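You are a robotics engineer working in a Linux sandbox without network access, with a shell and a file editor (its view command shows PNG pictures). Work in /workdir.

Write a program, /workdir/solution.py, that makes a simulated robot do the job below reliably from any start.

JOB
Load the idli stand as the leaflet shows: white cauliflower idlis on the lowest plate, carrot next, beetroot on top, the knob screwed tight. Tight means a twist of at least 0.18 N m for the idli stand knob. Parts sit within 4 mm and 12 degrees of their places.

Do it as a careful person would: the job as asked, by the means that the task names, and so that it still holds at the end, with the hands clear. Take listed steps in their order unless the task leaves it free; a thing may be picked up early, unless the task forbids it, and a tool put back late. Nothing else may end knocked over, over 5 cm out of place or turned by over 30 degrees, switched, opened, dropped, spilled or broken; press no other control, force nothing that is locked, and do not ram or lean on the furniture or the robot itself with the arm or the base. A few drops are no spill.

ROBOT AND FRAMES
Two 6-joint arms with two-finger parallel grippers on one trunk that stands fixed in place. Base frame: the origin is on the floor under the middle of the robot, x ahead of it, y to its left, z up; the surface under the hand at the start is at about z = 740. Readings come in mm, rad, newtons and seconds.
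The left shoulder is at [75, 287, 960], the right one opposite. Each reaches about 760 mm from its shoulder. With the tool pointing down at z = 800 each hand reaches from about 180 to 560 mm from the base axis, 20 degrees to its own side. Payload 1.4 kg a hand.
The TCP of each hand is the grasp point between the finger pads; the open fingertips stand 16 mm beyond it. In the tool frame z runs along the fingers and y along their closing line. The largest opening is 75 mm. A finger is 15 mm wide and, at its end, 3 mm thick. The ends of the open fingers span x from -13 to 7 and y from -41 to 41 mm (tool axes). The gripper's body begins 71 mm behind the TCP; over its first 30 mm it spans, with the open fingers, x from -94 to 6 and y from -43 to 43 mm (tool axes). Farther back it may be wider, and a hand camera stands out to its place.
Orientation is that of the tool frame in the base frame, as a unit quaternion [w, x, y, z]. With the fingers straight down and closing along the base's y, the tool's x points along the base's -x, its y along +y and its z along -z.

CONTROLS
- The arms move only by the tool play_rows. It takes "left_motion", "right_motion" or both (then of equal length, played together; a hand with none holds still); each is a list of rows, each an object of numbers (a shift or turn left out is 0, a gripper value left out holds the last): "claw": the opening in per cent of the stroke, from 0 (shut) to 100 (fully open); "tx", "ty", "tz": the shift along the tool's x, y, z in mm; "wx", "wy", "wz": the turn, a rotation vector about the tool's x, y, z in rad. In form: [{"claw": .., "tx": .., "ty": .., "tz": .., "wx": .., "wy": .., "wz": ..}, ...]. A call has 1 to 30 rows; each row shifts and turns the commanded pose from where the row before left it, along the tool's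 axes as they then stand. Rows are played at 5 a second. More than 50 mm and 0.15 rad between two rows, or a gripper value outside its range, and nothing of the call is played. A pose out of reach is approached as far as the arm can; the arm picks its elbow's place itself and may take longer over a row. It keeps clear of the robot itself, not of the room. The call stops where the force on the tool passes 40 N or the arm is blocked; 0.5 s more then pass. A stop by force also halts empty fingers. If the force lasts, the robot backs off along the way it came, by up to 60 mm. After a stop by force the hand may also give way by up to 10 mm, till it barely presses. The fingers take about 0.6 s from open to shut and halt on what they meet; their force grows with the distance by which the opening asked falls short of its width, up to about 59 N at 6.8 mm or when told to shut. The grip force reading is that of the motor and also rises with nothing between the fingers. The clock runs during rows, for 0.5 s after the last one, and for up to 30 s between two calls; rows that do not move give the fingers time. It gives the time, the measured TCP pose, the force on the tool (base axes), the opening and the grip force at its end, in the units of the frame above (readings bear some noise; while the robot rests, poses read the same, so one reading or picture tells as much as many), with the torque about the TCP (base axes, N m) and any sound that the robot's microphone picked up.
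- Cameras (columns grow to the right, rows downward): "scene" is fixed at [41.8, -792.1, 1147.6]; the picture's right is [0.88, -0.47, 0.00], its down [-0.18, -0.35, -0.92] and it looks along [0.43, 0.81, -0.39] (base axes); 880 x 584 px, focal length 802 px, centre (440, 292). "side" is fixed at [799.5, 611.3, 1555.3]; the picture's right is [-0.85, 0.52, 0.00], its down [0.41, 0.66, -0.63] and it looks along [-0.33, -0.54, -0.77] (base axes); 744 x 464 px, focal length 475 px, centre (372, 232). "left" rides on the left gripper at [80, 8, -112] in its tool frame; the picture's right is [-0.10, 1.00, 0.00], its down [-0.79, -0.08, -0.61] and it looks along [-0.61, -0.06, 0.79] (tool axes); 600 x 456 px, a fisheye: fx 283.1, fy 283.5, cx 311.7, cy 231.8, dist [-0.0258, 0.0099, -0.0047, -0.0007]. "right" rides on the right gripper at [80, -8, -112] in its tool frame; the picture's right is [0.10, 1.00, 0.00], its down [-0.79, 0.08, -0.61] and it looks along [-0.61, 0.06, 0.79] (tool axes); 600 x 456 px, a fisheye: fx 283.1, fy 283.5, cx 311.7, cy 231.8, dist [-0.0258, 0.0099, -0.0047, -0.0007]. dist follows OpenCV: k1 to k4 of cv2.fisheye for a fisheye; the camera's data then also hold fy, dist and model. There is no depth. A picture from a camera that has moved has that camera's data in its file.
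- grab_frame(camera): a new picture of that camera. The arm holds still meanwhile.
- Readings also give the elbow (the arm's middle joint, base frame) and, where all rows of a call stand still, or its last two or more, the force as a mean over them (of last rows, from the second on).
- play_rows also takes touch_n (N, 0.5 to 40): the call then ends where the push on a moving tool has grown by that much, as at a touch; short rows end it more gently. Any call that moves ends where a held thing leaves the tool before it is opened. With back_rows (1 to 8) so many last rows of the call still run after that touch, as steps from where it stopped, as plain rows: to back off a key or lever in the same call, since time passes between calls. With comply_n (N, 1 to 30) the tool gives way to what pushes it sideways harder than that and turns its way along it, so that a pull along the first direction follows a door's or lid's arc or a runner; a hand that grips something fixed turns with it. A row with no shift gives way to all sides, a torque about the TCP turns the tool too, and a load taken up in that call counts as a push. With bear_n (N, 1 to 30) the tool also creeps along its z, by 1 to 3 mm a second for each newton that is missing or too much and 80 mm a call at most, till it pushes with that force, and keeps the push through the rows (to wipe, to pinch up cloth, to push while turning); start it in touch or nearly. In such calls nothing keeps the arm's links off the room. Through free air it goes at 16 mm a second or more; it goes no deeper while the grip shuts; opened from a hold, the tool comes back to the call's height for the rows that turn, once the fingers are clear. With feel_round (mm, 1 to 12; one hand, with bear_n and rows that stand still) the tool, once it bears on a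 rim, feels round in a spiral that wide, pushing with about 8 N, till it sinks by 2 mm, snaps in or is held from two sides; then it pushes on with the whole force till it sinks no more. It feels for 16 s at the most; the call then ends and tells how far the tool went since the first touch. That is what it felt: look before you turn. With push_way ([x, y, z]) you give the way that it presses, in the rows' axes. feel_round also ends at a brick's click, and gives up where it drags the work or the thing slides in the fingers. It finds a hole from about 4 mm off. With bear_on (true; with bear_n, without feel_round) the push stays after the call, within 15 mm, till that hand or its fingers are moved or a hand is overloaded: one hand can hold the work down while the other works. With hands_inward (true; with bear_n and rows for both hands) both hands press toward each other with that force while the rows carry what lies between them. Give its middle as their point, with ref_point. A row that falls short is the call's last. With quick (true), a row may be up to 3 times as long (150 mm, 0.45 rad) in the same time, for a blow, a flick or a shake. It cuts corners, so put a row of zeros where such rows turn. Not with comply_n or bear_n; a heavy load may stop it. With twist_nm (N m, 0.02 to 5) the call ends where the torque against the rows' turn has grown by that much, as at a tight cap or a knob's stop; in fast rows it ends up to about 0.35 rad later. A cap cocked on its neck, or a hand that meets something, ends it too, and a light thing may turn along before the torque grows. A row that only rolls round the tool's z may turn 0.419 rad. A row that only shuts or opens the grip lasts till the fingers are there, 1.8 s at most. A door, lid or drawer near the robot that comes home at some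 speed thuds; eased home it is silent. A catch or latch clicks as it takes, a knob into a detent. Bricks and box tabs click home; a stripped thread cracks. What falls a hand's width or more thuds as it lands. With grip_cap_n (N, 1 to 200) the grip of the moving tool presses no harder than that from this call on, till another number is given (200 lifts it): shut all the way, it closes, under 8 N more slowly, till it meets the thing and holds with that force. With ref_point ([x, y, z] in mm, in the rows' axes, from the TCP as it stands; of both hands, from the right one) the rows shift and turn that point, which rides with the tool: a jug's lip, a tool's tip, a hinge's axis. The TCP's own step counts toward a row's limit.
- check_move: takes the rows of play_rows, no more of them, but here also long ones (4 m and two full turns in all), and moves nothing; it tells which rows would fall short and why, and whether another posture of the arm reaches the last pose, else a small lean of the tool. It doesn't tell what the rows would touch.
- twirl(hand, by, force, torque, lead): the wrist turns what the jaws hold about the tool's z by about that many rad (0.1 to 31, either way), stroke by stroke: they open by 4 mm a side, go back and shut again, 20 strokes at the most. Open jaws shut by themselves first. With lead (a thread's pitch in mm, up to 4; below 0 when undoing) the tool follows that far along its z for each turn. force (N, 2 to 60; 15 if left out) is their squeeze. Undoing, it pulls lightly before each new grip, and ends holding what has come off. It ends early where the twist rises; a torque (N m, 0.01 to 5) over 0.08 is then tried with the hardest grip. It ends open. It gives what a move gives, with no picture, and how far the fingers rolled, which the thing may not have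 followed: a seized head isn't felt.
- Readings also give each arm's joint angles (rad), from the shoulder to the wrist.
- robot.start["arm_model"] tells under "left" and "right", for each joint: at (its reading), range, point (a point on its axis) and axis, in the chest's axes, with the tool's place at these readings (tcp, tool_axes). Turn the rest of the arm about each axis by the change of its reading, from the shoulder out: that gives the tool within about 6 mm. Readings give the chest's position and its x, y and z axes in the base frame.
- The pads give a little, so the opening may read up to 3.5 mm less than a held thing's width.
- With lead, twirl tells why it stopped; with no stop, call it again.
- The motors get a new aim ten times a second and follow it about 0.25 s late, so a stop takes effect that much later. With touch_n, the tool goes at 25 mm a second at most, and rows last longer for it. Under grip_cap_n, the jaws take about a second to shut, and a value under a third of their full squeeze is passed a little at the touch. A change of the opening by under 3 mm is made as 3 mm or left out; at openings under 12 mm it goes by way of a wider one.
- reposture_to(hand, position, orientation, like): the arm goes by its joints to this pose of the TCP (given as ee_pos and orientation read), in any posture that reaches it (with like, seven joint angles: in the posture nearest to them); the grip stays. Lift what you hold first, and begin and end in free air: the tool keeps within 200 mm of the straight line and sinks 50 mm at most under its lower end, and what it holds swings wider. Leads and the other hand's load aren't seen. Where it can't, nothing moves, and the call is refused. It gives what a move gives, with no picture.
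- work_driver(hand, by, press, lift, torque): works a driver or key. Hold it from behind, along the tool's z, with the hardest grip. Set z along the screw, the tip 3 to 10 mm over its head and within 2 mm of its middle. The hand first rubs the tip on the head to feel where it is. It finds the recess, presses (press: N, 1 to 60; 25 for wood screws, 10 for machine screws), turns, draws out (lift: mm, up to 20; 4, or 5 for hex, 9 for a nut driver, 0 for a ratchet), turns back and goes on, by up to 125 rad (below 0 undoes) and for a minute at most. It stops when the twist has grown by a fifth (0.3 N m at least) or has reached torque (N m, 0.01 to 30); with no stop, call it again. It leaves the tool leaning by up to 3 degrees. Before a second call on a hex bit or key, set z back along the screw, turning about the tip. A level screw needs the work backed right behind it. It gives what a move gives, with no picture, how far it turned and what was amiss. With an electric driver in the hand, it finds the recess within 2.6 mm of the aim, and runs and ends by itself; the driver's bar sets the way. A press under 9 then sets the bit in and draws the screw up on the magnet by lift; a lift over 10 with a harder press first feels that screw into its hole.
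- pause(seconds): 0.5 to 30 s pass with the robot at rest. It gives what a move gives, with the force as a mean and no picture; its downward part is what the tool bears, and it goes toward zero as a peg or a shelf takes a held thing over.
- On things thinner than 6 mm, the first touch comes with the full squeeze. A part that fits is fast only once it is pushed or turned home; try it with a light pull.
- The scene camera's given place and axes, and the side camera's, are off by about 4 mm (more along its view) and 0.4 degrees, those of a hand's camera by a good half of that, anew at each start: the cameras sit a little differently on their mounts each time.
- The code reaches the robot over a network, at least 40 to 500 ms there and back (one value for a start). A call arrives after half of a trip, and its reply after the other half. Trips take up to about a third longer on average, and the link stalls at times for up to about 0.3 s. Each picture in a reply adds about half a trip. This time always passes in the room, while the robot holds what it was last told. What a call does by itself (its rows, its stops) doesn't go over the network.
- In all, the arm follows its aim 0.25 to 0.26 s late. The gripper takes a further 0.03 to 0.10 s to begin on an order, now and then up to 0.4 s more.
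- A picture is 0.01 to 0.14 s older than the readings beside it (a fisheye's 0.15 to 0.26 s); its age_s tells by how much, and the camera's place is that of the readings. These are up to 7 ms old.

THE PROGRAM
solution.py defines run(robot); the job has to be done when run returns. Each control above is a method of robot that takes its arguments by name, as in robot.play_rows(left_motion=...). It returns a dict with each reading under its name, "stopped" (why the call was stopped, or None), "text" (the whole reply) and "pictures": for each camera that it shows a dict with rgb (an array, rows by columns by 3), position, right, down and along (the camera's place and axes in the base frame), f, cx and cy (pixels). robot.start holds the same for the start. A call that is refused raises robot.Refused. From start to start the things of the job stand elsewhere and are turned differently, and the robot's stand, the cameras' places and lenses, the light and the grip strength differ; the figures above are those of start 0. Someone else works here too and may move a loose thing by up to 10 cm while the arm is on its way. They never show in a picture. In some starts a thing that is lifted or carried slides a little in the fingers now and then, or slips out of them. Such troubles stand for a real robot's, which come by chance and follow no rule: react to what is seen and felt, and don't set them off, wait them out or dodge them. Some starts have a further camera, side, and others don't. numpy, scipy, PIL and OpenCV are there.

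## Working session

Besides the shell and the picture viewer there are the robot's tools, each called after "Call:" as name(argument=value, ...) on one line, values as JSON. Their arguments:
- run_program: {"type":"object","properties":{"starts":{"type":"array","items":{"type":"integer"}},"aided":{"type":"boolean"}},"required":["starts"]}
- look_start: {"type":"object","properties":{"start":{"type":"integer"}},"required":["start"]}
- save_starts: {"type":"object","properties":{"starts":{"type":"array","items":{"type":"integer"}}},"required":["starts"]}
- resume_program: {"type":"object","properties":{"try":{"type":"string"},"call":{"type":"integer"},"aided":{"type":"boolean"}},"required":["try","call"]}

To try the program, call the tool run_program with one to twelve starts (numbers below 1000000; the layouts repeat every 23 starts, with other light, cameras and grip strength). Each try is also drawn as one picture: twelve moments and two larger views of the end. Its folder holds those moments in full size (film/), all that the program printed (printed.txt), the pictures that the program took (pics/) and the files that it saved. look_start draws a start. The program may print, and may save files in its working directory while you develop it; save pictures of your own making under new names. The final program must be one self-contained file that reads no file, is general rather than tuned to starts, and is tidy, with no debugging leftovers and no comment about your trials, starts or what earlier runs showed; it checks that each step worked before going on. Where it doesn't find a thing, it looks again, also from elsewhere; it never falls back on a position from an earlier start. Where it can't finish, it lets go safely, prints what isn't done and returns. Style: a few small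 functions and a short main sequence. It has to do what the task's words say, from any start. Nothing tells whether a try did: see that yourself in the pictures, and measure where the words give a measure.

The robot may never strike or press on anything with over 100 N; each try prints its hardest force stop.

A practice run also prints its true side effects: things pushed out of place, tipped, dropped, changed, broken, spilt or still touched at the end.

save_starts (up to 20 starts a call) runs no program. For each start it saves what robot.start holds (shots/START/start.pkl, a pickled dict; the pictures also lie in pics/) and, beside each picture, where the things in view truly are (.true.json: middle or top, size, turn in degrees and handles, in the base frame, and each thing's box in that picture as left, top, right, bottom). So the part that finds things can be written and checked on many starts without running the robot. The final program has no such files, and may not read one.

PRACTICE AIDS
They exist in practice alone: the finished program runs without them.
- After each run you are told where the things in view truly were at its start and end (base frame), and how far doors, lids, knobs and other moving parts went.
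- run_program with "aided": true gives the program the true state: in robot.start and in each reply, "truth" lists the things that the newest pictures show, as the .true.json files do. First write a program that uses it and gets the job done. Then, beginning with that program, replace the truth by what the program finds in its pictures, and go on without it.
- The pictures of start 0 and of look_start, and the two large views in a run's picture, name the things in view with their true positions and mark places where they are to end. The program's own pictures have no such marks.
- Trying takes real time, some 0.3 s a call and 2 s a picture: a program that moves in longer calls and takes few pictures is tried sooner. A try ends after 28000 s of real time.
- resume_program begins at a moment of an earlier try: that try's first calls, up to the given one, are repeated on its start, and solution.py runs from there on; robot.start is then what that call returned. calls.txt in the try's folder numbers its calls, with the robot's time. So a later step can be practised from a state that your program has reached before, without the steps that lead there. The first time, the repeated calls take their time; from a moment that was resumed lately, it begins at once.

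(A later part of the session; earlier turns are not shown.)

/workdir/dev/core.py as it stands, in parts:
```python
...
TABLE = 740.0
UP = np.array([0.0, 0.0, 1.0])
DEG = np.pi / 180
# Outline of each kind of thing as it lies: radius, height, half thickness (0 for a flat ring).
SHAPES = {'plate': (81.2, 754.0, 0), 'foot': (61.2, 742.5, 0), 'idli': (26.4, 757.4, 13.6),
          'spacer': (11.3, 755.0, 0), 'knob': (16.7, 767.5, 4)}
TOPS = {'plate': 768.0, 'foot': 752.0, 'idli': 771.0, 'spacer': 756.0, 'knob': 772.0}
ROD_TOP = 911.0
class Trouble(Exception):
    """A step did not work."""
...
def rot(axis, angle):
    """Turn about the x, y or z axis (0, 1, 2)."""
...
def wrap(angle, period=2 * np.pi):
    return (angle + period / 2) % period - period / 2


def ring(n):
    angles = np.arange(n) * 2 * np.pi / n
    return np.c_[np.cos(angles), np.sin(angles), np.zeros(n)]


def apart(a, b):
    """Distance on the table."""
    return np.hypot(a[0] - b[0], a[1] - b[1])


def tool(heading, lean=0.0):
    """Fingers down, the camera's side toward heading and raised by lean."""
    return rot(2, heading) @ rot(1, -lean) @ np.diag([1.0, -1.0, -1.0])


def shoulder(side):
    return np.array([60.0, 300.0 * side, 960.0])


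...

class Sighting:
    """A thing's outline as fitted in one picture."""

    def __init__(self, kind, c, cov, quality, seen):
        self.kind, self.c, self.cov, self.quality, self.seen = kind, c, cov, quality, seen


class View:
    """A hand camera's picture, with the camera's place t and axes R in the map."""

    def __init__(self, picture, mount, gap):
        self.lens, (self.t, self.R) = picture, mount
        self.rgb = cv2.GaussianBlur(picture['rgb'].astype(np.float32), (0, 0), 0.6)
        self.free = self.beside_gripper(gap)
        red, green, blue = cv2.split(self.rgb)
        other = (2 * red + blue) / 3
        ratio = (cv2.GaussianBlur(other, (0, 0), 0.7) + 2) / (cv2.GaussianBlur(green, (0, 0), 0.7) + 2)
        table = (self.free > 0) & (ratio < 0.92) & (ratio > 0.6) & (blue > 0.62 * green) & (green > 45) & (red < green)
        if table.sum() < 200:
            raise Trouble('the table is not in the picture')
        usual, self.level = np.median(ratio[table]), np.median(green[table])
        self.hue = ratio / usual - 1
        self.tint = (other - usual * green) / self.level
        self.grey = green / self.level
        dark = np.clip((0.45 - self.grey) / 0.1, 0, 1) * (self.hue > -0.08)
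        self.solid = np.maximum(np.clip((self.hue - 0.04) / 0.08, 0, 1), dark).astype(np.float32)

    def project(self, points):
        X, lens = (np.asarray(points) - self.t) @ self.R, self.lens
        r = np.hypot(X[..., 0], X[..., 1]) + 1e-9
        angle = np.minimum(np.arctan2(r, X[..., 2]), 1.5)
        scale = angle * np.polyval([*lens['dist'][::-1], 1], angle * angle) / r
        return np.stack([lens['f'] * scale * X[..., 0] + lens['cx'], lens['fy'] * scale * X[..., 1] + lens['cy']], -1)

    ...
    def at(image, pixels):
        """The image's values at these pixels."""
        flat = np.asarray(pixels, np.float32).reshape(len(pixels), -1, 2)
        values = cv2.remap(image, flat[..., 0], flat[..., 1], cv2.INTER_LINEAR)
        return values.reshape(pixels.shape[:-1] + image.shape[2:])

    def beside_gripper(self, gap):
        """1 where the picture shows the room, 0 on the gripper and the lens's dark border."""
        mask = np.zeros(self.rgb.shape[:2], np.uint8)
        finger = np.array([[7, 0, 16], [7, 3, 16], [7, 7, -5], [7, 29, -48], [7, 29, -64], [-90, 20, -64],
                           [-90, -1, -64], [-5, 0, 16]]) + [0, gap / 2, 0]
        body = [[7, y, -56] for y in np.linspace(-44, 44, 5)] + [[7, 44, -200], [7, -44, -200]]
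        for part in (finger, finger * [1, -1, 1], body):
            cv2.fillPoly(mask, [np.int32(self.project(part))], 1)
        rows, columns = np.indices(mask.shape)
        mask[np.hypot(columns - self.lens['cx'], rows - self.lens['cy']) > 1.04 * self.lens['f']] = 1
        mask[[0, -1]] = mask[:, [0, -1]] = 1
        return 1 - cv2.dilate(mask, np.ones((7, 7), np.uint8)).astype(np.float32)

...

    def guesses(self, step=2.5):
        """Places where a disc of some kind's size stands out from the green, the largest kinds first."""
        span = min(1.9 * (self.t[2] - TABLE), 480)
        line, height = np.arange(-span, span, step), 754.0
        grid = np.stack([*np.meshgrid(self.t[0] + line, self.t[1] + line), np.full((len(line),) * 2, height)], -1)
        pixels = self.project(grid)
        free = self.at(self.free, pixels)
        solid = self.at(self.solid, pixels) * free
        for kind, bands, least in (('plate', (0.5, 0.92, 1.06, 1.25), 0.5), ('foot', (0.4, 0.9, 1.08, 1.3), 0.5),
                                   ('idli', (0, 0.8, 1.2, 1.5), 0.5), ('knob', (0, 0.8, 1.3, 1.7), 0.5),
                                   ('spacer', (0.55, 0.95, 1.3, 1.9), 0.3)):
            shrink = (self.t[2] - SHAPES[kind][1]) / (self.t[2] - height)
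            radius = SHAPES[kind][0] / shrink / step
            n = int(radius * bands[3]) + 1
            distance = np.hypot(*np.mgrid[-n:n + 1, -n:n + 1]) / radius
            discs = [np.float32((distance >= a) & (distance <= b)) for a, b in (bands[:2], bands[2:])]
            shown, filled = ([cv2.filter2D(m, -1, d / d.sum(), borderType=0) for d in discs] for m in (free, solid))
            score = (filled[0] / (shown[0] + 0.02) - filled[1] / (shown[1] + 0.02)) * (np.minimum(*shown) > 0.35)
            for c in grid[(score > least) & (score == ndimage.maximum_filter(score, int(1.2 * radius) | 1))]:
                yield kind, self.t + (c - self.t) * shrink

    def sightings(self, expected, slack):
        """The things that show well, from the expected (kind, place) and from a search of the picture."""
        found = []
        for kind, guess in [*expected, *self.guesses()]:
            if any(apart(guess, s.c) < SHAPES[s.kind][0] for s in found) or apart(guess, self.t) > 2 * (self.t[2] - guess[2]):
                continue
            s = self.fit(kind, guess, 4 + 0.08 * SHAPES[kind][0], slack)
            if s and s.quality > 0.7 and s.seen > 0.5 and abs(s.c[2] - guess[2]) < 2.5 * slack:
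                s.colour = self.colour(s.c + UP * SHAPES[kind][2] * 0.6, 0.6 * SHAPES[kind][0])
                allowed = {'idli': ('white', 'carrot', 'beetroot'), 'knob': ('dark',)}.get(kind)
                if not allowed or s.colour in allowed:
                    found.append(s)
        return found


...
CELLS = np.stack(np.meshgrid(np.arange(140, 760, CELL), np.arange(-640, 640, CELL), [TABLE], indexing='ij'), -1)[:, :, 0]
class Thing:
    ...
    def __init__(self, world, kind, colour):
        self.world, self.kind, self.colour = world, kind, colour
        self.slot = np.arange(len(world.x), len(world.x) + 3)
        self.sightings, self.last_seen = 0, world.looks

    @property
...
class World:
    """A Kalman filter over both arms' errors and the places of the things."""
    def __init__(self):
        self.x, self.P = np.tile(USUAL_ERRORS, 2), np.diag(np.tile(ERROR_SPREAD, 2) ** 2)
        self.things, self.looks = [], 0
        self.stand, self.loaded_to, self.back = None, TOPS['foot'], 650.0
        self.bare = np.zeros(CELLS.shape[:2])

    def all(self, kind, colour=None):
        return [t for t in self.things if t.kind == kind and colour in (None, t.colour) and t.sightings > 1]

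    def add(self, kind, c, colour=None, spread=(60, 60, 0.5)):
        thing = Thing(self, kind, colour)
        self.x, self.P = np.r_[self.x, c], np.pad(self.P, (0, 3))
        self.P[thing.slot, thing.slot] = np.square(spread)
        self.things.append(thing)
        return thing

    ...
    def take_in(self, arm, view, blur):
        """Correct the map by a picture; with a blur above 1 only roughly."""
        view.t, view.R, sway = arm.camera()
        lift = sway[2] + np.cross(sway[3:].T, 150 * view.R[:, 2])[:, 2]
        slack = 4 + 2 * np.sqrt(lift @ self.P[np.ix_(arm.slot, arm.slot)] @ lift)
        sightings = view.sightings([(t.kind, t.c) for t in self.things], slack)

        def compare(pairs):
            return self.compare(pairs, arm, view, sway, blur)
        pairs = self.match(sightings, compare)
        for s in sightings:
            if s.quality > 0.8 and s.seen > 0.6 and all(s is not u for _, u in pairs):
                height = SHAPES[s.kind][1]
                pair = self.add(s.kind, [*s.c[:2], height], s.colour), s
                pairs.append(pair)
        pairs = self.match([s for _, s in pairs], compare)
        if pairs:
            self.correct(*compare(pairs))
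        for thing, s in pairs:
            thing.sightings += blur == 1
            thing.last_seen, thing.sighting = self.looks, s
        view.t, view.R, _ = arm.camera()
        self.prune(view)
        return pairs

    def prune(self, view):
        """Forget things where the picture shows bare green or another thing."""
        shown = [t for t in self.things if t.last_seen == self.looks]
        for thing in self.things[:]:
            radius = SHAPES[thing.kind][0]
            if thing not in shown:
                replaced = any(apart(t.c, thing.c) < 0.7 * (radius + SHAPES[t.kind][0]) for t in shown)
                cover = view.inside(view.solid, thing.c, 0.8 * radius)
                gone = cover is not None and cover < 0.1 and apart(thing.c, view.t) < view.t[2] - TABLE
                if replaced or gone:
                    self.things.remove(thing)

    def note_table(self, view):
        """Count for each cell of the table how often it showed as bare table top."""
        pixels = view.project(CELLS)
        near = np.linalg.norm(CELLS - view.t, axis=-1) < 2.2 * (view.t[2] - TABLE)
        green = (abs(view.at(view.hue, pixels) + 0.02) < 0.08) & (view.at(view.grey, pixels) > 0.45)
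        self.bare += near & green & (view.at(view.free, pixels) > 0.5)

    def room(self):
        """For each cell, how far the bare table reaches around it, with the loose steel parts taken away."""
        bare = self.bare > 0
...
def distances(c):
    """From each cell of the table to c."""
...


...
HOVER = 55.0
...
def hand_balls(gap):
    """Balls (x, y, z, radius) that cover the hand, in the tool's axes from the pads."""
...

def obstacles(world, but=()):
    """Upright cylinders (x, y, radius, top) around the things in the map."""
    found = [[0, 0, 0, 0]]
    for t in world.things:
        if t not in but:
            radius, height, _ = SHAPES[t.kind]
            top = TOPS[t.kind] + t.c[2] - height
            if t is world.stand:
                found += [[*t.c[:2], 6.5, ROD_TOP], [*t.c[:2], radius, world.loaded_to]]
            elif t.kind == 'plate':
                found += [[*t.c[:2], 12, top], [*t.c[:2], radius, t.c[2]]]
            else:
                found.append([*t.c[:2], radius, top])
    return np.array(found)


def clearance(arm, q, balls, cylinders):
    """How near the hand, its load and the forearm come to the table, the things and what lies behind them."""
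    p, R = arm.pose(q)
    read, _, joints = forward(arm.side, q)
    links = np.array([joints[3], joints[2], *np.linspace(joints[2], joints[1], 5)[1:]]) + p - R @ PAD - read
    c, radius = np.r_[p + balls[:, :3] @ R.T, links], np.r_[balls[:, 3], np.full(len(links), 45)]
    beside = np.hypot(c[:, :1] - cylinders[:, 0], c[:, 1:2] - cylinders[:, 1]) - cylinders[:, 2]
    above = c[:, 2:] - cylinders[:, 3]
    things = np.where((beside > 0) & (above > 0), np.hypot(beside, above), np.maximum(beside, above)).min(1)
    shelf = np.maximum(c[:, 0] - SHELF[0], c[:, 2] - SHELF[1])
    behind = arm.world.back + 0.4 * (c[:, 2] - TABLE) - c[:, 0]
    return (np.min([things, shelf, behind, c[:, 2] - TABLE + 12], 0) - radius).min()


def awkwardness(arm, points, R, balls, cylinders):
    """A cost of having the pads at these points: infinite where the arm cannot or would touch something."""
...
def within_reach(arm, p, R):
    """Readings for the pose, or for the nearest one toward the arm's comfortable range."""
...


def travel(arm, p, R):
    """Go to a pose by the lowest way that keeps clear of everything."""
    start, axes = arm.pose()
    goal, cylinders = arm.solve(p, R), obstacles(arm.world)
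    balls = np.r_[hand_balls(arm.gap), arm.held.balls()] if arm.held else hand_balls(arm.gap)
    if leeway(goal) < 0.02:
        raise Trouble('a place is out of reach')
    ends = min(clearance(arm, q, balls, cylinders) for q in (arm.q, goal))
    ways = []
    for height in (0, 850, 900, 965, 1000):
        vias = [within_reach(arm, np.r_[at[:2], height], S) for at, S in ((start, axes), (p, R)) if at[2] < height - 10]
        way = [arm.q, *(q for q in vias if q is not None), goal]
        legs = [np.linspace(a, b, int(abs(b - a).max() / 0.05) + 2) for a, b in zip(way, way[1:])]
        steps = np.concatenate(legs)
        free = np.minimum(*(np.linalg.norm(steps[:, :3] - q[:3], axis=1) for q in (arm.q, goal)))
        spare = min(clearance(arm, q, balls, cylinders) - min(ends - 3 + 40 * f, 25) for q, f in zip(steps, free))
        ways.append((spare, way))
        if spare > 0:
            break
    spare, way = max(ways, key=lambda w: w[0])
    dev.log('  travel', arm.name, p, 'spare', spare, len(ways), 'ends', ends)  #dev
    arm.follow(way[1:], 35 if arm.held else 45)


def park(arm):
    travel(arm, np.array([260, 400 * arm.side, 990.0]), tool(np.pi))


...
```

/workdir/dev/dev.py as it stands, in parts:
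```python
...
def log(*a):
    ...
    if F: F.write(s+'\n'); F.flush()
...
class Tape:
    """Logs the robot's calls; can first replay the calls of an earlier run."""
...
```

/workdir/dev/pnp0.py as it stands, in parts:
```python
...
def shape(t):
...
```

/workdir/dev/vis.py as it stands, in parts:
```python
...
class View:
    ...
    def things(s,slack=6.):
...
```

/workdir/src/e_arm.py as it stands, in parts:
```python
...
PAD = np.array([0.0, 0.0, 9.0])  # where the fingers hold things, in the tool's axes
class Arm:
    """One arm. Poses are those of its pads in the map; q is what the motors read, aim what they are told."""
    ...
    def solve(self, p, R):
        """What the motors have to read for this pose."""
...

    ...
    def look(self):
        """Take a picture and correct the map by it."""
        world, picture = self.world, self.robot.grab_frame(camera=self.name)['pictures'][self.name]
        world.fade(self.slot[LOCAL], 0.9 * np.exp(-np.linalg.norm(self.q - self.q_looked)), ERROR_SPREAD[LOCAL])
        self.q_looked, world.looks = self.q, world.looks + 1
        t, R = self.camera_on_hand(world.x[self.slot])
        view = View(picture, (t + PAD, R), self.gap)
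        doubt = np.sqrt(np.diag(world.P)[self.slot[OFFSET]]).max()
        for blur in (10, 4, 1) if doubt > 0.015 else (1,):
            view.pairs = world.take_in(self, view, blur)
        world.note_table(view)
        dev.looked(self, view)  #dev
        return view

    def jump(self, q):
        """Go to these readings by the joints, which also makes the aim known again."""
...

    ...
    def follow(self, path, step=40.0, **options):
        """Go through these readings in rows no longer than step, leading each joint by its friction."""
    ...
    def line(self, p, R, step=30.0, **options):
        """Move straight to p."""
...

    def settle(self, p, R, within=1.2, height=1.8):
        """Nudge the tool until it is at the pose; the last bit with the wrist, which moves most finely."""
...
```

View /workdir/tmp/a.png

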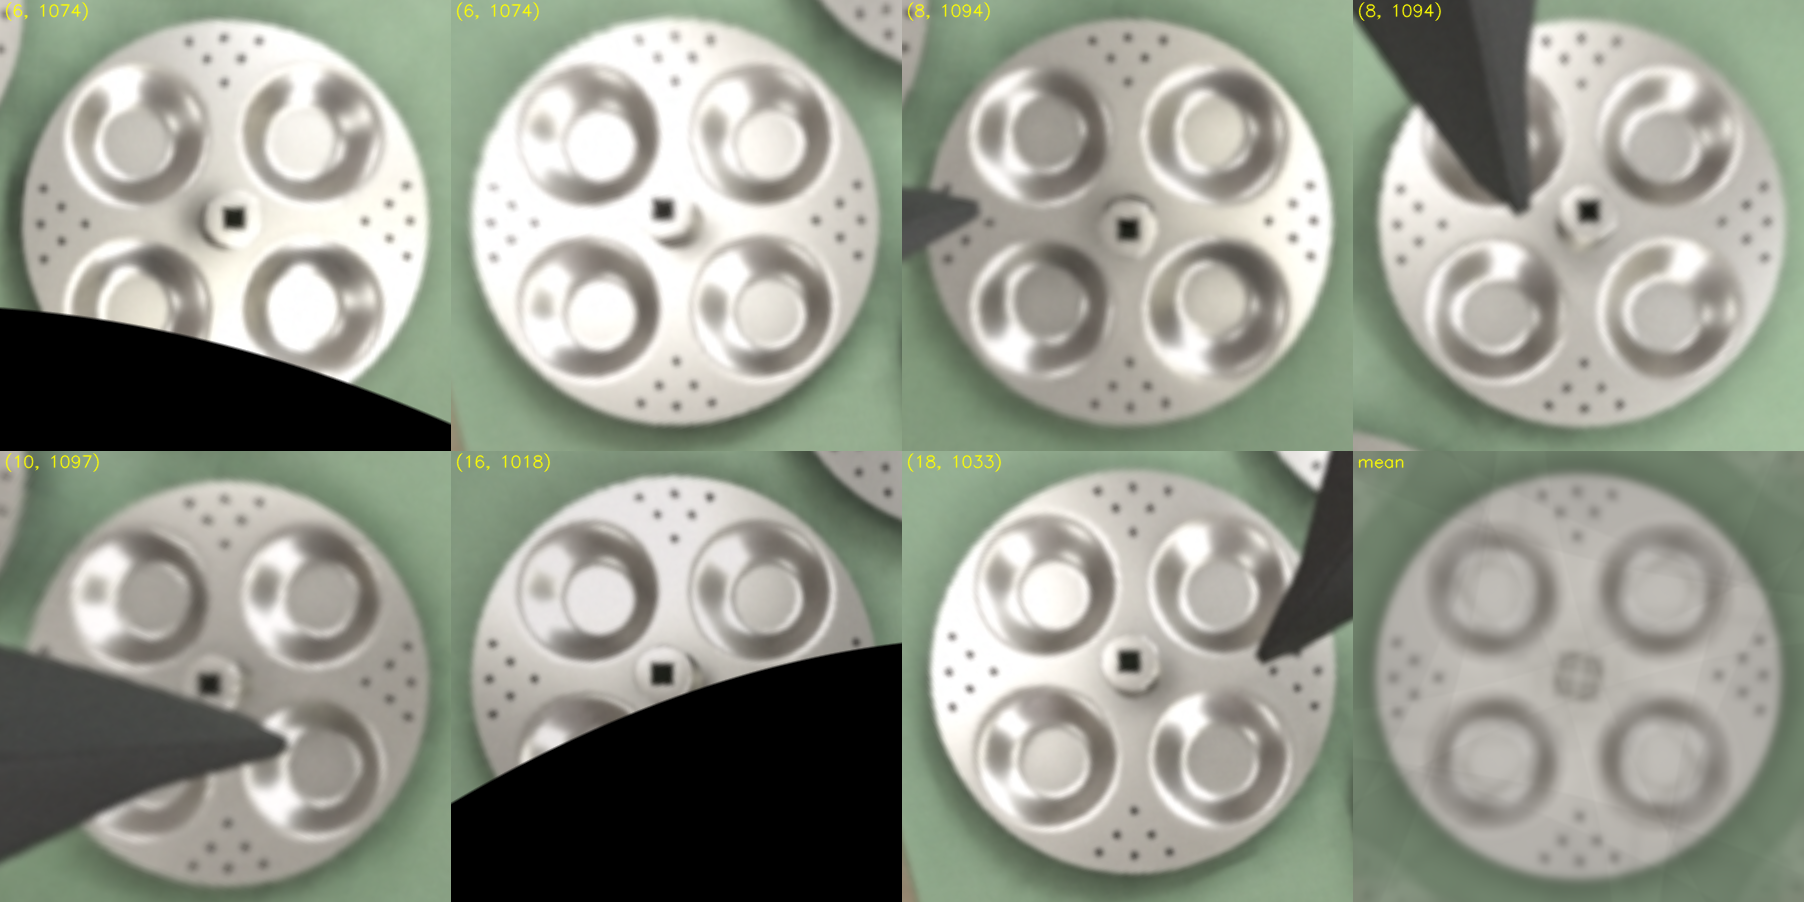

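```bash
cd /workdir; python3 - <<'E'
s=open('src/c_view.py').read()
s=s.replace("def __init__(self, picture, mount, gap):","def __init__(self, picture, mount, gap, load):")
s=s.replace("        self.free = self.beside_gripper(gap)\n","""        self.beside_fingers = self.free = self.beside_gripper(gap)
        if load is not None:
            self.free = cv2.fillConvexPoly(self.free.copy(), cv2.convexHull(np.int32(self.project(load))), 0)
""")
s=s.replace("table = (self.free > 0) &","table = (self.beside_fingers > 0) &")
s=s.replace('''        finger = np.array([[7, 0, 16], [7, 3, 16], [7, 7, -5], [7, 29, -48], [7, 29, -64], [-90, 20, -64],
                           [-90, -1, -64], [-5, 0, 16]]) + [0, gap / 2, 0]''','''        finger = np.array([[7, 0, 16], [7, 3, 16], [7, 7, -5], [7, 29, -48], [7, 29, -64], [-90, 20, -64],
                           [-90, -1, -64], [-5, 0, 16]]) + [0, gap / 2, 0]''')
s=s.replace('''    def guesses(self, step=2.5):
        """Places where a disc of some kind's size stands out from the green, the largest kinds first."""''','''    def guesses(self, searched, step=2.5):
        """Places where a disc stands out from the green, for each searched (kind, height)."""''')
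a=s.index("        for kind, bands, least in"); b=s.index("            radius = SHAPES[kind][0] / shrink")
s=s[:a]+'''        for kind, z in searched:
            bands, least = BANDS[kind], 0.3 if kind == 'spacer' else 0.5
            shrink = (self.t[2] - z) / (self.t[2] - height)
            if shrink < 0.35:
                continue
'''+s[b:]
s=s.replace("def sightings(self, expected, slack):","def sightings(self, expected, searched, slack):").replace("*self.guesses()]","*self.guesses(searched)]")
s=s.replace('''class Sighting:''','''# For each kind, the band of radii that is not green and the band around it that is, in shares of its radius.
BANDS = {'plate': (0.5, 0.92, 1.06, 1.25), 'foot': (0.4, 0.9, 1.08, 1.3), 'idli': (0, 0.8, 1.2, 1.5),
         'knob': (0, 0.8, 1.3, 1.7), 'spacer': (0.55, 0.95, 1.3, 1.9)}
# The steam holes of a plate whose square hole lies along the axes, and its cups.
DOTS = np.concatenate([np.array([[56, 0, 0], [65.6, 6.8, 0], [65.6, -6.8, 0], [73.6, 0, 0], [72.2, 14, 0],
                                 [72.2, -14, 0]]) @ rot(2, k * np.pi / 2) for k in range(4)])
CUPS = 48.5 * ring(8)[1::2]


class Sighting:''')
s=s.rstrip()+'''

    def darkness(self, points, axes):
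        """How much darker the picture is at points of a plate than all around them."""
        pixels = self.project(points[..., None, :] + np.r_[[np.zeros(3)], 3.6 * ring(6)] @ axes.T)
        grey, free = self.at(self.grey, pixels), self.at(self.beside_fingers, pixels).min(-1)
        return np.clip(1 - grey[..., 0] / (grey[..., 1:].min(-1) + 0.05), -0.05, 0.3) * free

    def plate_yaw(self, c):
        """How a level plate is turned, from its steam holes; None where they do not show."""
        yaws = np.arange(180) * DEG / 2
        score = self.darkness(c + np.array([DOTS @ rot(2, yaw).T for yaw in yaws]), np.eye(3)).sum(1)
        score = ndimage.gaussian_filter1d(score, 1, mode='wrap')
        dev.log('   yaw', yaws[score.argmax()] / DEG, score.max(), np.median(score))  #dev
        return yaws[score.argmax()] if score.max() - np.median(score) > 0.6 else None


'''
open('src/c_view.py','w').write(s)

s=open('src/a_head.py').read()
a=s.index("SHAPES = {"); b=s.index("TOPS =")
s=s[:a]+"""SHAPES = {'plate': (81.2, 754.0, 0), 'foot': (61.2, 742.5, 0), 'idli': (26.4, 757.4, 13.6),
          'knob': (16.7, 767.5, 4), 'spacer': (11.3, 755.0, 0)}
"""+s[b:]
open('src/a_head.py','w').write(s)

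s=open('src/d_map.py').read()
s=s.replace("""        sightings = view.sightings([(t.kind, t.c) for t in self.things], slack)
""","""        searched = [(kind, shape[1]) for kind, shape in SHAPES.items()]
        if self.stand and self.stand.kind == 'plate':
            searched.insert(0, ('plate', self.stand.c[2]))
        expected = sorted(((t.kind, t.c) for t in self.things), key=lambda e: (-SHAPES[e[0]][0], -e[1][2]))
        sightings = view.sightings(expected, searched, slack)
""")
s=s.replace("""                height = SHAPES[s.kind][1]
                pair = self.add(s.kind, [*s.c[:2], height], s.colour), s
                pairs.append(pair)
""","""                height = min((z for kind, z in searched if kind == s.kind), key=lambda z: abs(z - s.c[2]))
                pairs.append((self.add(s.kind, [*s.c[:2], height], s.colour), s))
""")
s=s.replace("""                if replaced or gone:
                    self.things.remove(thing)
""","""                if replaced or gone:
                    self.things.remove(thing)
                    dev.log('   pruned', thing.kind, thing.c, thing.sightings, replaced)  #dev
        if self.stand:
            self.stand = self.like(self.stand) or self.stand

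    def like(self, thing):
        \"\"\"The thing itself or, if it is no longer where it was, the nearest one like it.\"\"\"
        alike = [t for t in self.things if t.kind == thing.kind and abs(t.c[2] - thing.c[2]) < 12
                 and (t.kind != 'idli' or t.colour == thing.colour) and apart(t.c, thing.c) < 130]
        return min(alike, key=lambda t: apart(t.c, thing.c), default=None)
""")
s=s.replace("""        self.sightings, self.last_seen = 0, world.looks
""","""        self.sightings, self.last_seen, self.yaw = 0, -1, None
""")
s=s.replace("""        self.stand, self.loaded_to, self.back = None, TOPS['foot'], 650.0
""","""        self.stand, self.stack, self.back = None, [], 650.0
""")
open('src/d_map.py','w').write(s)

s=open('src/e_arm.py').read()
s=s.replace("view = View(picture, (t + PAD, R), self.gap)","view = View(picture, (t + PAD, R), self.gap, self.held.hull() + PAD if self.held else None)")
open('src/e_arm.py','w').write(s)

s=open('src/f_plan.py').read()
a=s.index("def obstacles("); b=s.index("def clearance(")
s=s[:a]+'''def obstacles(world, but=None):
    """Upright cylinders (x, y, radius, top) around the things in the map."""
    x, y = world.stand.c[:2] if world.stand else (0, 0)
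    found = [[x, y, 6.5, ROD_TOP]] + [[x + dx, y + dy, radius, top] for dx, dy, radius, top in world.stack]
    found = found if world.stand and but is not world.stand else [[0, 0, 0, 0]]
    for t in world.things:
        if t is not but:
            found.append([*t.c[:2], SHAPES[t.kind][0], t.c[2] if t.kind == 'plate' else TOPS[t.kind]])
            if t.kind == 'plate':
                found.append([*t.c[:2], 12, t.c[2] + 14])
    return np.array(found)


'''+s[b:]
s=s.replace("balls = np.r_[hand_balls(arm.gap), arm.held.balls()] if arm.held else hand_balls(arm.gap)","""balls = hand_balls(arm.gap)
    if arm.held:
        balls = np.r_[balls, np.pad(arm.held.hull(), ((0, 0), (0, 1)))]""")
open('src/f_plan.py','w').write(s)
E
cat > src/g_hold.py <<'E'
# ---------------------------------------------------------------- taking and setting down

# For each kind: height of the pads, opening to come with, width when held, squeeze (N), weight (N).
GRIPS = {'spacer': (751.5, 40, 22, 200, 0.3), 'plate': (763.5, 42, 22, 200, 1.5), 'idli': (759.5, 64, 51.5, 4, 0.3),
         'knob': (764.0, 50, 32, 200, 0.3), 'foot': (865.0, 40, 8, 200, 4.4)}
HEADINGS = np.arange(36) * 10 * DEG


class Load:
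    """What a hand holds: its middle c, from the pads, and its axes, both in the tool's axes."""

    def __init__(self, arm, thing, yaw):
        p, R = arm.pose()
        self.kind, self.colour, self.width = thing.kind, thing.colour, arm.gap
        self.c, self.axes = (thing.c - p) @ R * [1, 0, 1], R.T @ rot(2, yaw)

    def hull(self):
        """Points around the load."""
        radius, height, _ = SHAPES[self.kind]
        rims = [(radius + 3) * ring(16) + UP * (z - height) for z in (TABLE, min(TOPS[self.kind], height + 14))]
        return self.c + np.concatenate(rims) @ self.axes.T

    def pose_for(self, c, yaw):
        """The hand's pose that has the load level at c."""
        R = rot(2, yaw) @ self.axes.T
        return c - R @ self.c, R


def grip_point(thing, c=None):
    """Where the pads are when they hold the thing, as it lies or with its middle at c."""
    return (thing.c if c is None else c) + UP * (GRIPS[thing.kind][0] - SHAPES[thing.kind][1])


def costs(arm, thing, points, lean, headings, but):
    """The awkwardness of handling the thing at these points, for each heading."""
    balls, cylinders = hand_balls(GRIPS[thing.kind][1]), obstacles(arm.world, but)
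    return np.array([awkwardness(arm, points, tool(h, lean), balls, cylinders) for h in headings])


def choose_grip(arms, thing, goals, leans, turned=None):
    """The easiest (arm, heading, lean, heading at the goal) to bring a thing through the goals, or None.

    With turned, the thing has to end turned by that much, give or take quarter turns."""
    best, least = None, np.inf
    for arm in arms:
        for rank, lean in enumerate(np.array(leans) * DEG):
            here = costs(arm, thing, [grip_point(thing), grip_point(thing) + HOVER * UP], lean, HEADINGS, thing)
            if here.min() + 0.3 * rank > least:
                continue
            ends = HEADINGS + (turned or 0)
            there = costs(arm, thing, [grip_point(thing, c) for c in goals], lean, ends, thing)
            total = here[:, None] + there + 0.3 * rank + 0.1 * abs(wrap(HEADINGS[:, None] - ends))
            if turned is not None:
                total[np.subtract.outer(range(36), range(36)) % 9 > 0] = np.inf
            i, j = np.unravel_index(total.argmin(), total.shape)
            if total[i, j] < least:
                best, least = (arm, HEADINGS[i], lean, ends[j]), total[i, j]
    dev.log(' grip', thing.kind, thing.c, best and (best[0].name, np.array(best[1:]) / DEG), least)  #dev
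    return best


def hover(arms, arm, thing, R):
    """Look at a thing from just above where it is to be taken."""
    for other in arms:
        if other is not arm:
            park(other)
    was = thing.c
    arm.grip(GRIPS[thing.kind][1])
    travel(arm, grip_point(thing) + HOVER * UP, R)
    view = arm.look()
    if thing.last_seen != arm.world.looks or apart(thing.c, was) > 8:
        raise Trouble(f'the {thing.kind} is not where it was')
    return view


def take(arm, thing, R, yaw):
    """Go down on a thing, grip it and lift it."""
    _, _, width, force, weight = GRIPS[thing.kind]
    p = grip_point(thing)
    arm.line(p, R)
    arm.settle(p, R, 1.5)
    arm.grip(0, force)
    dev.log(' gripped', thing.kind, arm.gap, arm.pose()[0] - p)  #dev
    arm.held, arm.weight = Load(arm, thing, yaw), weight
    arm.world.things.remove(thing)
    arm.line(p + HOVER * UP, R)
    dev.log(' lifted', thing.kind, arm.gap, arm.pose()[0] - p, arm.reply[arm.name + '_wrist_force'])  #dev


def let_go(arm, rise):
    """Take the weight off the arm, open the fingers and go straight up."""
    p, R = arm.pose()
    arm.aim = arm.aim
    load, arm.held, arm.weight = arm.held, None, 0.0
    arm.follow([arm.q])
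    arm.grip(GRIPS[load.kind][1], GRIPS[load.kind][3])
    arm.line(p + rise * UP, R)


def set_down(arm, place, yaw):
    """Put the load on the table."""
    load = arm.held
    c = np.r_[place[:2], SHAPES[load.kind][1]]
    p, R = load.pose_for(c, yaw)
    travel(arm, p + HOVER * UP, R)
    arm.line(p + 5 * UP, R)
    arm.settle(p + 5 * UP, R, 3)
    arm.line(p - 2 * UP, R)
    p, R = arm.pose()
    thing = arm.world.add(load.kind, np.r_[(p + R @ load.c)[:2], c[2]], load.colour, (4, 4, 0.5))
    thing.sightings = 2
    if load.kind == 'foot':
        arm.world.stand = thing
    let_go(arm, HOVER + (25 if load.kind == 'foot' else 0))
    arm.look()
    return thing


E
git mv 2>/dev/null; rm src/g_job.py; cat > src/h_job.py <<'E'
# ---------------------------------------------------------------- the job

# Places of the left hand from which the table is looked over: x, y, z, heading and lean in degrees.
OUTLOOKS = [(380, 300, 970, 180, -10), (400, 250, 950, -100, 20), (350, 120, 965, -115, 12), (350, 40, 970, 170, -12),
            (470, 110, 965, 165, -25), (490, 330, 930, 180, -20), (330, 340, 890, 100, 20), (300, 380, 890, -100, 20)]
FIRST_SEAT, SPACER, HUB = 752.0, 16.0, 28.0


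def survey(arm):
    """Look the table over from one arm's side."""
    for x, y, z, heading, lean in OUTLOOKS:
        q = within_reach(arm, np.array([x, y * arm.side, z], float), tool(heading * arm.side * DEG, lean * DEG))
        if q is not None:
            arm.follow([q], 45)
            arm.look()
    park(arm)


def short(value, least):
    return np.maximum(least - value, 0)


def cheapest(cost):
    if not np.isfinite(cost.min()):
        raise Trouble('there is no room on the table')
    return CELLS[np.unravel_index(cost.argmin(), cost.shape)]


def choose_site(world):
    """A place for the stand that both hands reach well."""
    reach = np.sort([distances(shoulder(side)) for side in (1, -1)], 0)
    cost = np.where(world.room() < 68, np.inf, short(400, reach[0]) + short(460, reach[1]) + short(CELLS[..., 0], 310))
    for t in world.things:
        if t is not world.stand:
            d = distances(t.c)
            cost += {'plate': 0.3 * short(d, 190) + np.where(d < 152, np.inf, 0), 'idli': 0.3 * short(d, 180)}.get(t.kind, 8 * (d < 145))
    return cheapest(cost)


def choose_parking(world, thing, site):
    """A free place for a small part, near a hand and away from the stand's site."""
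    reach = np.min([distances(shoulder(side)) for side in (1, -1)], 0)
    room = world.room()
    for t in world.things:
        if t is not thing:
            room = np.minimum(room, distances(t.c) - SHAPES[t.kind][0])
    cost = 4 * short(room, 45) + 3 * short(distances(site), 165) + short(490, reach) + short(CELLS[..., 0], 280) + short(reach, 250)
    return cheapest(np.where((room < 26) | (distances(site) < 95), np.inf, cost + 0.05 * distances(thing.c)))


def shift(arms, thing, site):
    """Move a part to a better place on the table."""
    place = choose_parking(arms[0].world, thing, site)
    c = np.r_[place[:2], thing.c[2]]
    grip = choose_grip(arms, thing, [c, c + HOVER * UP], (0, -15, -30, -40, -48))
    arm, heading, lean, end = grip
    hover(arms, arm, thing, tool(heading, lean))
    take(arm, thing, tool(heading, lean), heading)
    arm.look()
    set_down(arm, place, end)


def place_stand(arms, site):
    """Carry the stand to the site by its square rod, which also tells how the rod is turned."""
    world = arms[0].world
    stand = world.stand
    c = np.r_[site[:2], stand.c[2]]
    outward = site - shoulder(-1)
    yaw = np.arctan2(outward[1], outward[0]) + np.pi
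    arm = min(arms, key=lambda a: apart(stand.c, shoulder(a.side)))
    outward = stand.c - shoulder(arm.side)
    radial = np.arctan2(outward[1], outward[0]) + np.pi
    lean = -35 * DEG if apart(stand.c, shoulder(arm.side)) < 570 else -50 * DEG
    for offset in (0, 30, -30):
        heading = radial + offset * DEG
        R = tool(heading, lean)
        stand = world.stand
        arm.grip(40)
        travel(arm, grip_point(stand) + 70 * UP, R)
        arm.look()
        stand = world.stand
        p = grip_point(stand)
        arm.line(p, R)
        arm.settle(p, R, 1.5)
        arm.grip(0)
        dev.log(' rod', arm.gap)  #dev
        if arm.gap < 8.6:
            break
        arm.grip(40)
        arm.line(p + 70 * UP, R)
    arm.held, arm.weight = Load(arm, stand, heading), 4.4
    world.things.remove(stand)
    world.stand = None
    arm.line(p + HOVER * UP, R)
    dev.log(' lifted', arm.gap, arm.pose()[0] - p, arm.reply[arm.name + '_wrist_force'])  #dev
    outward = site - shoulder(arm.side)
    end = np.arctan2(outward[1], outward[0]) + np.pi
    end += wrap(yaw - end, np.pi / 2)
    set_down(arm, site, end)
    world.rod_yaw = end


def thread_on(arms, kind, seat):
    """Put a spacer or a plate over the rod and lower it to the seat."""
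    world = arms[0].world
    rise = SHAPES[kind][1] - TABLE
    lowest = max(seat, 790 - (GRIPS[kind][0] - TABLE))
    leans = (20, 25, 15) if seat < 830 else (20, 10, 0)
    loose = sorted((t for t in world.all(kind) if t is not world.stand), key=lambda t: apart(t.c, world.stand.c))
    for thing in loose:
        goals = [np.r_[world.stand.c[:2], z + rise] for z in (ROD_TOP + 20, lowest)]
        turned = None
        if kind == 'plate':
            grip = choose_grip(arms, thing, goals, leans)
            if not grip:
                continue
            thing.yaw = hover(arms, grip[0], thing, tool(*grip[1:3])).plate_yaw(thing.sighting.c)
            turned = world.rod_yaw - thing.yaw
        grip = choose_grip(arms, thing, goals, leans, turned)
        if grip:
            break
    arm, heading, lean, end = grip
    view = hover(arms, arm, thing, tool(heading, lean))
    yaw = heading
    if kind == 'plate':
        yaw = view.plate_yaw(thing.sighting.c)
        end = end + yaw - heading
        end += wrap(world.rod_yaw - end, np.pi / 2)
    else:
        end = end
    take(arm, thing, tool(heading, lean), yaw)
    arm.look()

    def pose(z):
        return arm.held.pose_for(np.r_[world.stand.c[:2], z + rise], end)
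    travel(arm, *pose(ROD_TOP + 20))
    arm.look()
    for attempt in range(5):
        arm.line(*pose(ROD_TOP + 5))
        arm.settle(*pose(ROD_TOP + 5), 0.7)
        arm.look()
        arm.settle(*pose(ROD_TOP + 5), 0.7)
        arm.line(*pose(ROD_TOP - 12))
        off = arm.pose()[0] - pose(ROD_TOP - 12)[0]
        dev.log(' entry', off, arm.gap)  #dev
        arm.look()
        if off[2] < 6:
            break
    arm.line(*pose(ROD_TOP - 45))
    dev.log(' shoulder', arm.pose()[0] - pose(ROD_TOP - 45)[0], arm.gap)  #dev
    arm.look()
    arm.line(*pose(lowest))
    dev.log(' down', arm.pose()[0] - pose(lowest)[0], arm.gap)  #dev
    arm.look()
    let_go(arm, ROD_TOP + 25 - arm.pose()[0][2])
    if kind == 'plate':
        old = world.stand
        world.things.remove(old)
        world.stand = world.add('plate', np.r_[old.c[:2], seat + rise], None, (1.5, 1.5, 3))
        world.stack = []
    else:
        world.stack.append([0, 0, 12, seat + SPACER])
    view = arm.look()
    if kind == 'plate':
        dev.log(' plate at', world.stand.c, world.stand.last_seen == world.looks, world.rod_yaw / DEG % 90, view.plate_yaw(world.stand.c))  #dev


def serve(arms, colour, cup):
    """Put an idli into a cup of the top plate."""
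    world = arms[0].world
    offset = rot(2, world.rod_yaw) @ cup

    def goal():
        return world.stand.c + offset + 7 * UP
    for thing in sorted(world.all('idli', colour), key=lambda t: apart(t.c, world.stand.c)):
        grip = choose_grip(arms[1:], thing, [goal(), goal() + 30 * UP, np.r_[goal()[:2], ROD_TOP + 20]], (0, -10, 10, -20, -30))
        if grip:
            break
    arm, heading, lean, end = grip
    hover(arms, arm, thing, tool(heading, lean))
    take(arm, thing, tool(heading, lean), heading)
    arm.look()
    travel(arm, *arm.held.pose_for(goal() + 35 * UP, end))
    arm.look()
    p, R = arm.held.pose_for(goal(), end)
    arm.line(p + 3 * UP, R)
    arm.settle(p + 1 * UP, R, 1.2)
    arm.look()
    let_go(arm, 45)
    world.stack.append([*offset[:2], 26, goal()[2] + 8])
    arm.look()


E
python3 - <<'E'
s=open('/workdir/src/f_plan.py').read()
s=s.replace("""    travel(arm, np.array([260, 400 * arm.side, 990.0]), tool(np.pi))
""","""    \"\"\"Take an arm out of the way.\"\"\"
    place = np.array([280, 420 * arm.side, 980.0])
    if np.linalg.norm(arm.pose()[0] - place) > 30:
        travel(arm, place, tool(np.pi, -0.15))
        arm.jump(arm.q)
""")
open('/workdir/src/f_plan.py','w').write(s)
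E
python3 dev/build.py; cat > solution.py <<'E'
import os; os.environ['OMP_NUM_THREADS']=os.environ['OPENBLAS_NUM_THREADS']='1'
import sys,pickle; sys.path.insert(0,'/workdir/dev')
from core import *
import dev
def true(robot,name,near=None): return [(t['name'][-12:],np.array(t['centre']),t['yaw'],t['tilt']) for t in robot.truth if name in t['name'] and (near is None or apart(t['centre'],near)<90)]
def run(robot):
    robot=dev.Tape(robot); W=World(); A=[Arm(robot,n,W) for n in('left','right')]
    for a in A:
        a.look(); a.jump(a.solve(np.array([280,400*a.side,980.]),tool(np.pi,-.15)))
    for a in A: survey(a)
    dev.log([(t.kind,t.sightings) for t in W.things])
    W.stand=W.all('foot')[0]; W.back=max(t.c[0]+SHAPES[t.kind][0] for t in W.things)+25
    site=choose_site(W); dev.log('site',site)
    for t in sorted(W.all('spacer')+W.all('knob'),key=lambda t:apart(t.c,site)):
        if apart(t.c,site)<85: shift(A,W.like(t),site)
    place_stand(A,site); dev.log('TRUE',true(robot,'foot'),W.rod_yaw/DEG%90)
    for t in sorted(W.all('spacer')+W.all('knob'),key=lambda t:apart(t.c,site))[0:]:
        if apart(t.c,site)<140: shift(A,W.like(t),site)
    seat=FIRST_SEAT
    for colour in('white','carrot','beetroot'):
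        thread_on(A,'spacer',seat); seat+=SPACER; dev.log('TRUE',true(robot,'',W.stand.c))
        thread_on(A,'plate',seat); seat+=HUB; dev.log('TRUE',true(robot,'',W.stand.c))
        for cup in CUPS: serve(A,colour,cup)
        dev.log('TRUE',true(robot,'',W.stand.c))
    thread_on(A,'spacer',seat); dev.log('TRUE',true(robot,'',W.stand.c))
    for a in A: park(a)
E
```

```text
(no output)
```

Call:
run_program(starts=[0], aided=true)

```text
start 0: the program ran to its end; ended at 701 s after 535 calls; force stops 0; side effects: none; picture: runs/009_start0/film.png
truly, at the start (base frame, mm): idli stand foot middle [483.0, 14.0, 825.0], turned -86.0 degrees; spacer middle [238.0, -206.0, 748.0], turned -54.0 degrees; idli plate middle [329.0, 225.0, 754.0], turned -91.0 degrees; small cauliflower idli middle [339.0, -155.0, 757.0], turned -99.0 degrees; small cauliflower idli middle [415.0, -228.0, 757.0], turned 6.0 degrees; small cauliflower idli middle [419.0, -378.0, 757.0], turned -67.0 degrees; small cauliflower idli middle [491.0, -301.0, 757.0], turned 158.0 degrees; spacer middle [283.0, -27.0, 748.0], turned -108.0 degrees; idli plate middle [522.0, 231.0, 754.0], turned -56.0 degrees; small carrot idli middle [341.0, -230.0, 757.0], turned 158.0 degrees; small carrot idli middle [345.0, -380.0, 757.0], turned -156.0 degrees; small carrot idli middle [417.0, -303.0, 757.0], turned 102.0 degrees; small carrot idli middle [487.0, -151.0, 757.0], turned -39.0 degrees; spacer middle [355.0, -66.0, 748.0], turned 67.0 degrees; idli plate middle [420.0, 385.0, 754.0], turned -105.0 degrees; small beetroot idli middle [343.0, -305.0, 757.0], turned 78.0 degrees
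truly, at the end (base frame, mm): idli stand foot middle [322.0, 21.0, 825.0], turned -126.0 degrees; spacer middle [322.0, 20.0, 846.0], turned -44.0 degrees; idli plate middle [322.0, 21.0, 780.0], turned -127.0 degrees; small cauliflower idli middle [274.0, 14.0, 784.0], turned -96.0 degrees; small cauliflower idli middle [329.0, -27.0, 784.0], turned -54.0 degrees; small cauliflower idli middle [316.0, 69.0, 784.0], turned 123.0 degrees; small cauliflower idli middle [373.0, 25.0, 785.0], turned 168.0 degrees; spacer middle [322.0, 21.0, 890.0], turned -108.0 degrees; idli plate middle [322.0, 21.0, 824.0], turned -127.0 degrees; small carrot idli middle [329.0, -26.0, 828.0], turned 178.0 degrees; small carrot idli middle [316.0, 70.0, 828.0], turned -76.0 degrees; small carrot idli middle [371.0, 28.0, 828.0], turned 83.0 degrees; small carrot idli middle [274.0, 14.0, 828.0], turned 40.0 degrees; spacer middle [322.0, 20.0, 758.0], turned -126.0 degrees; idli plate middle [322.0, 21.0, 868.0], turned -128.0 degrees; small beetroot idli middle [315.0, 69.0, 872.0], turned 78.0 degrees
```

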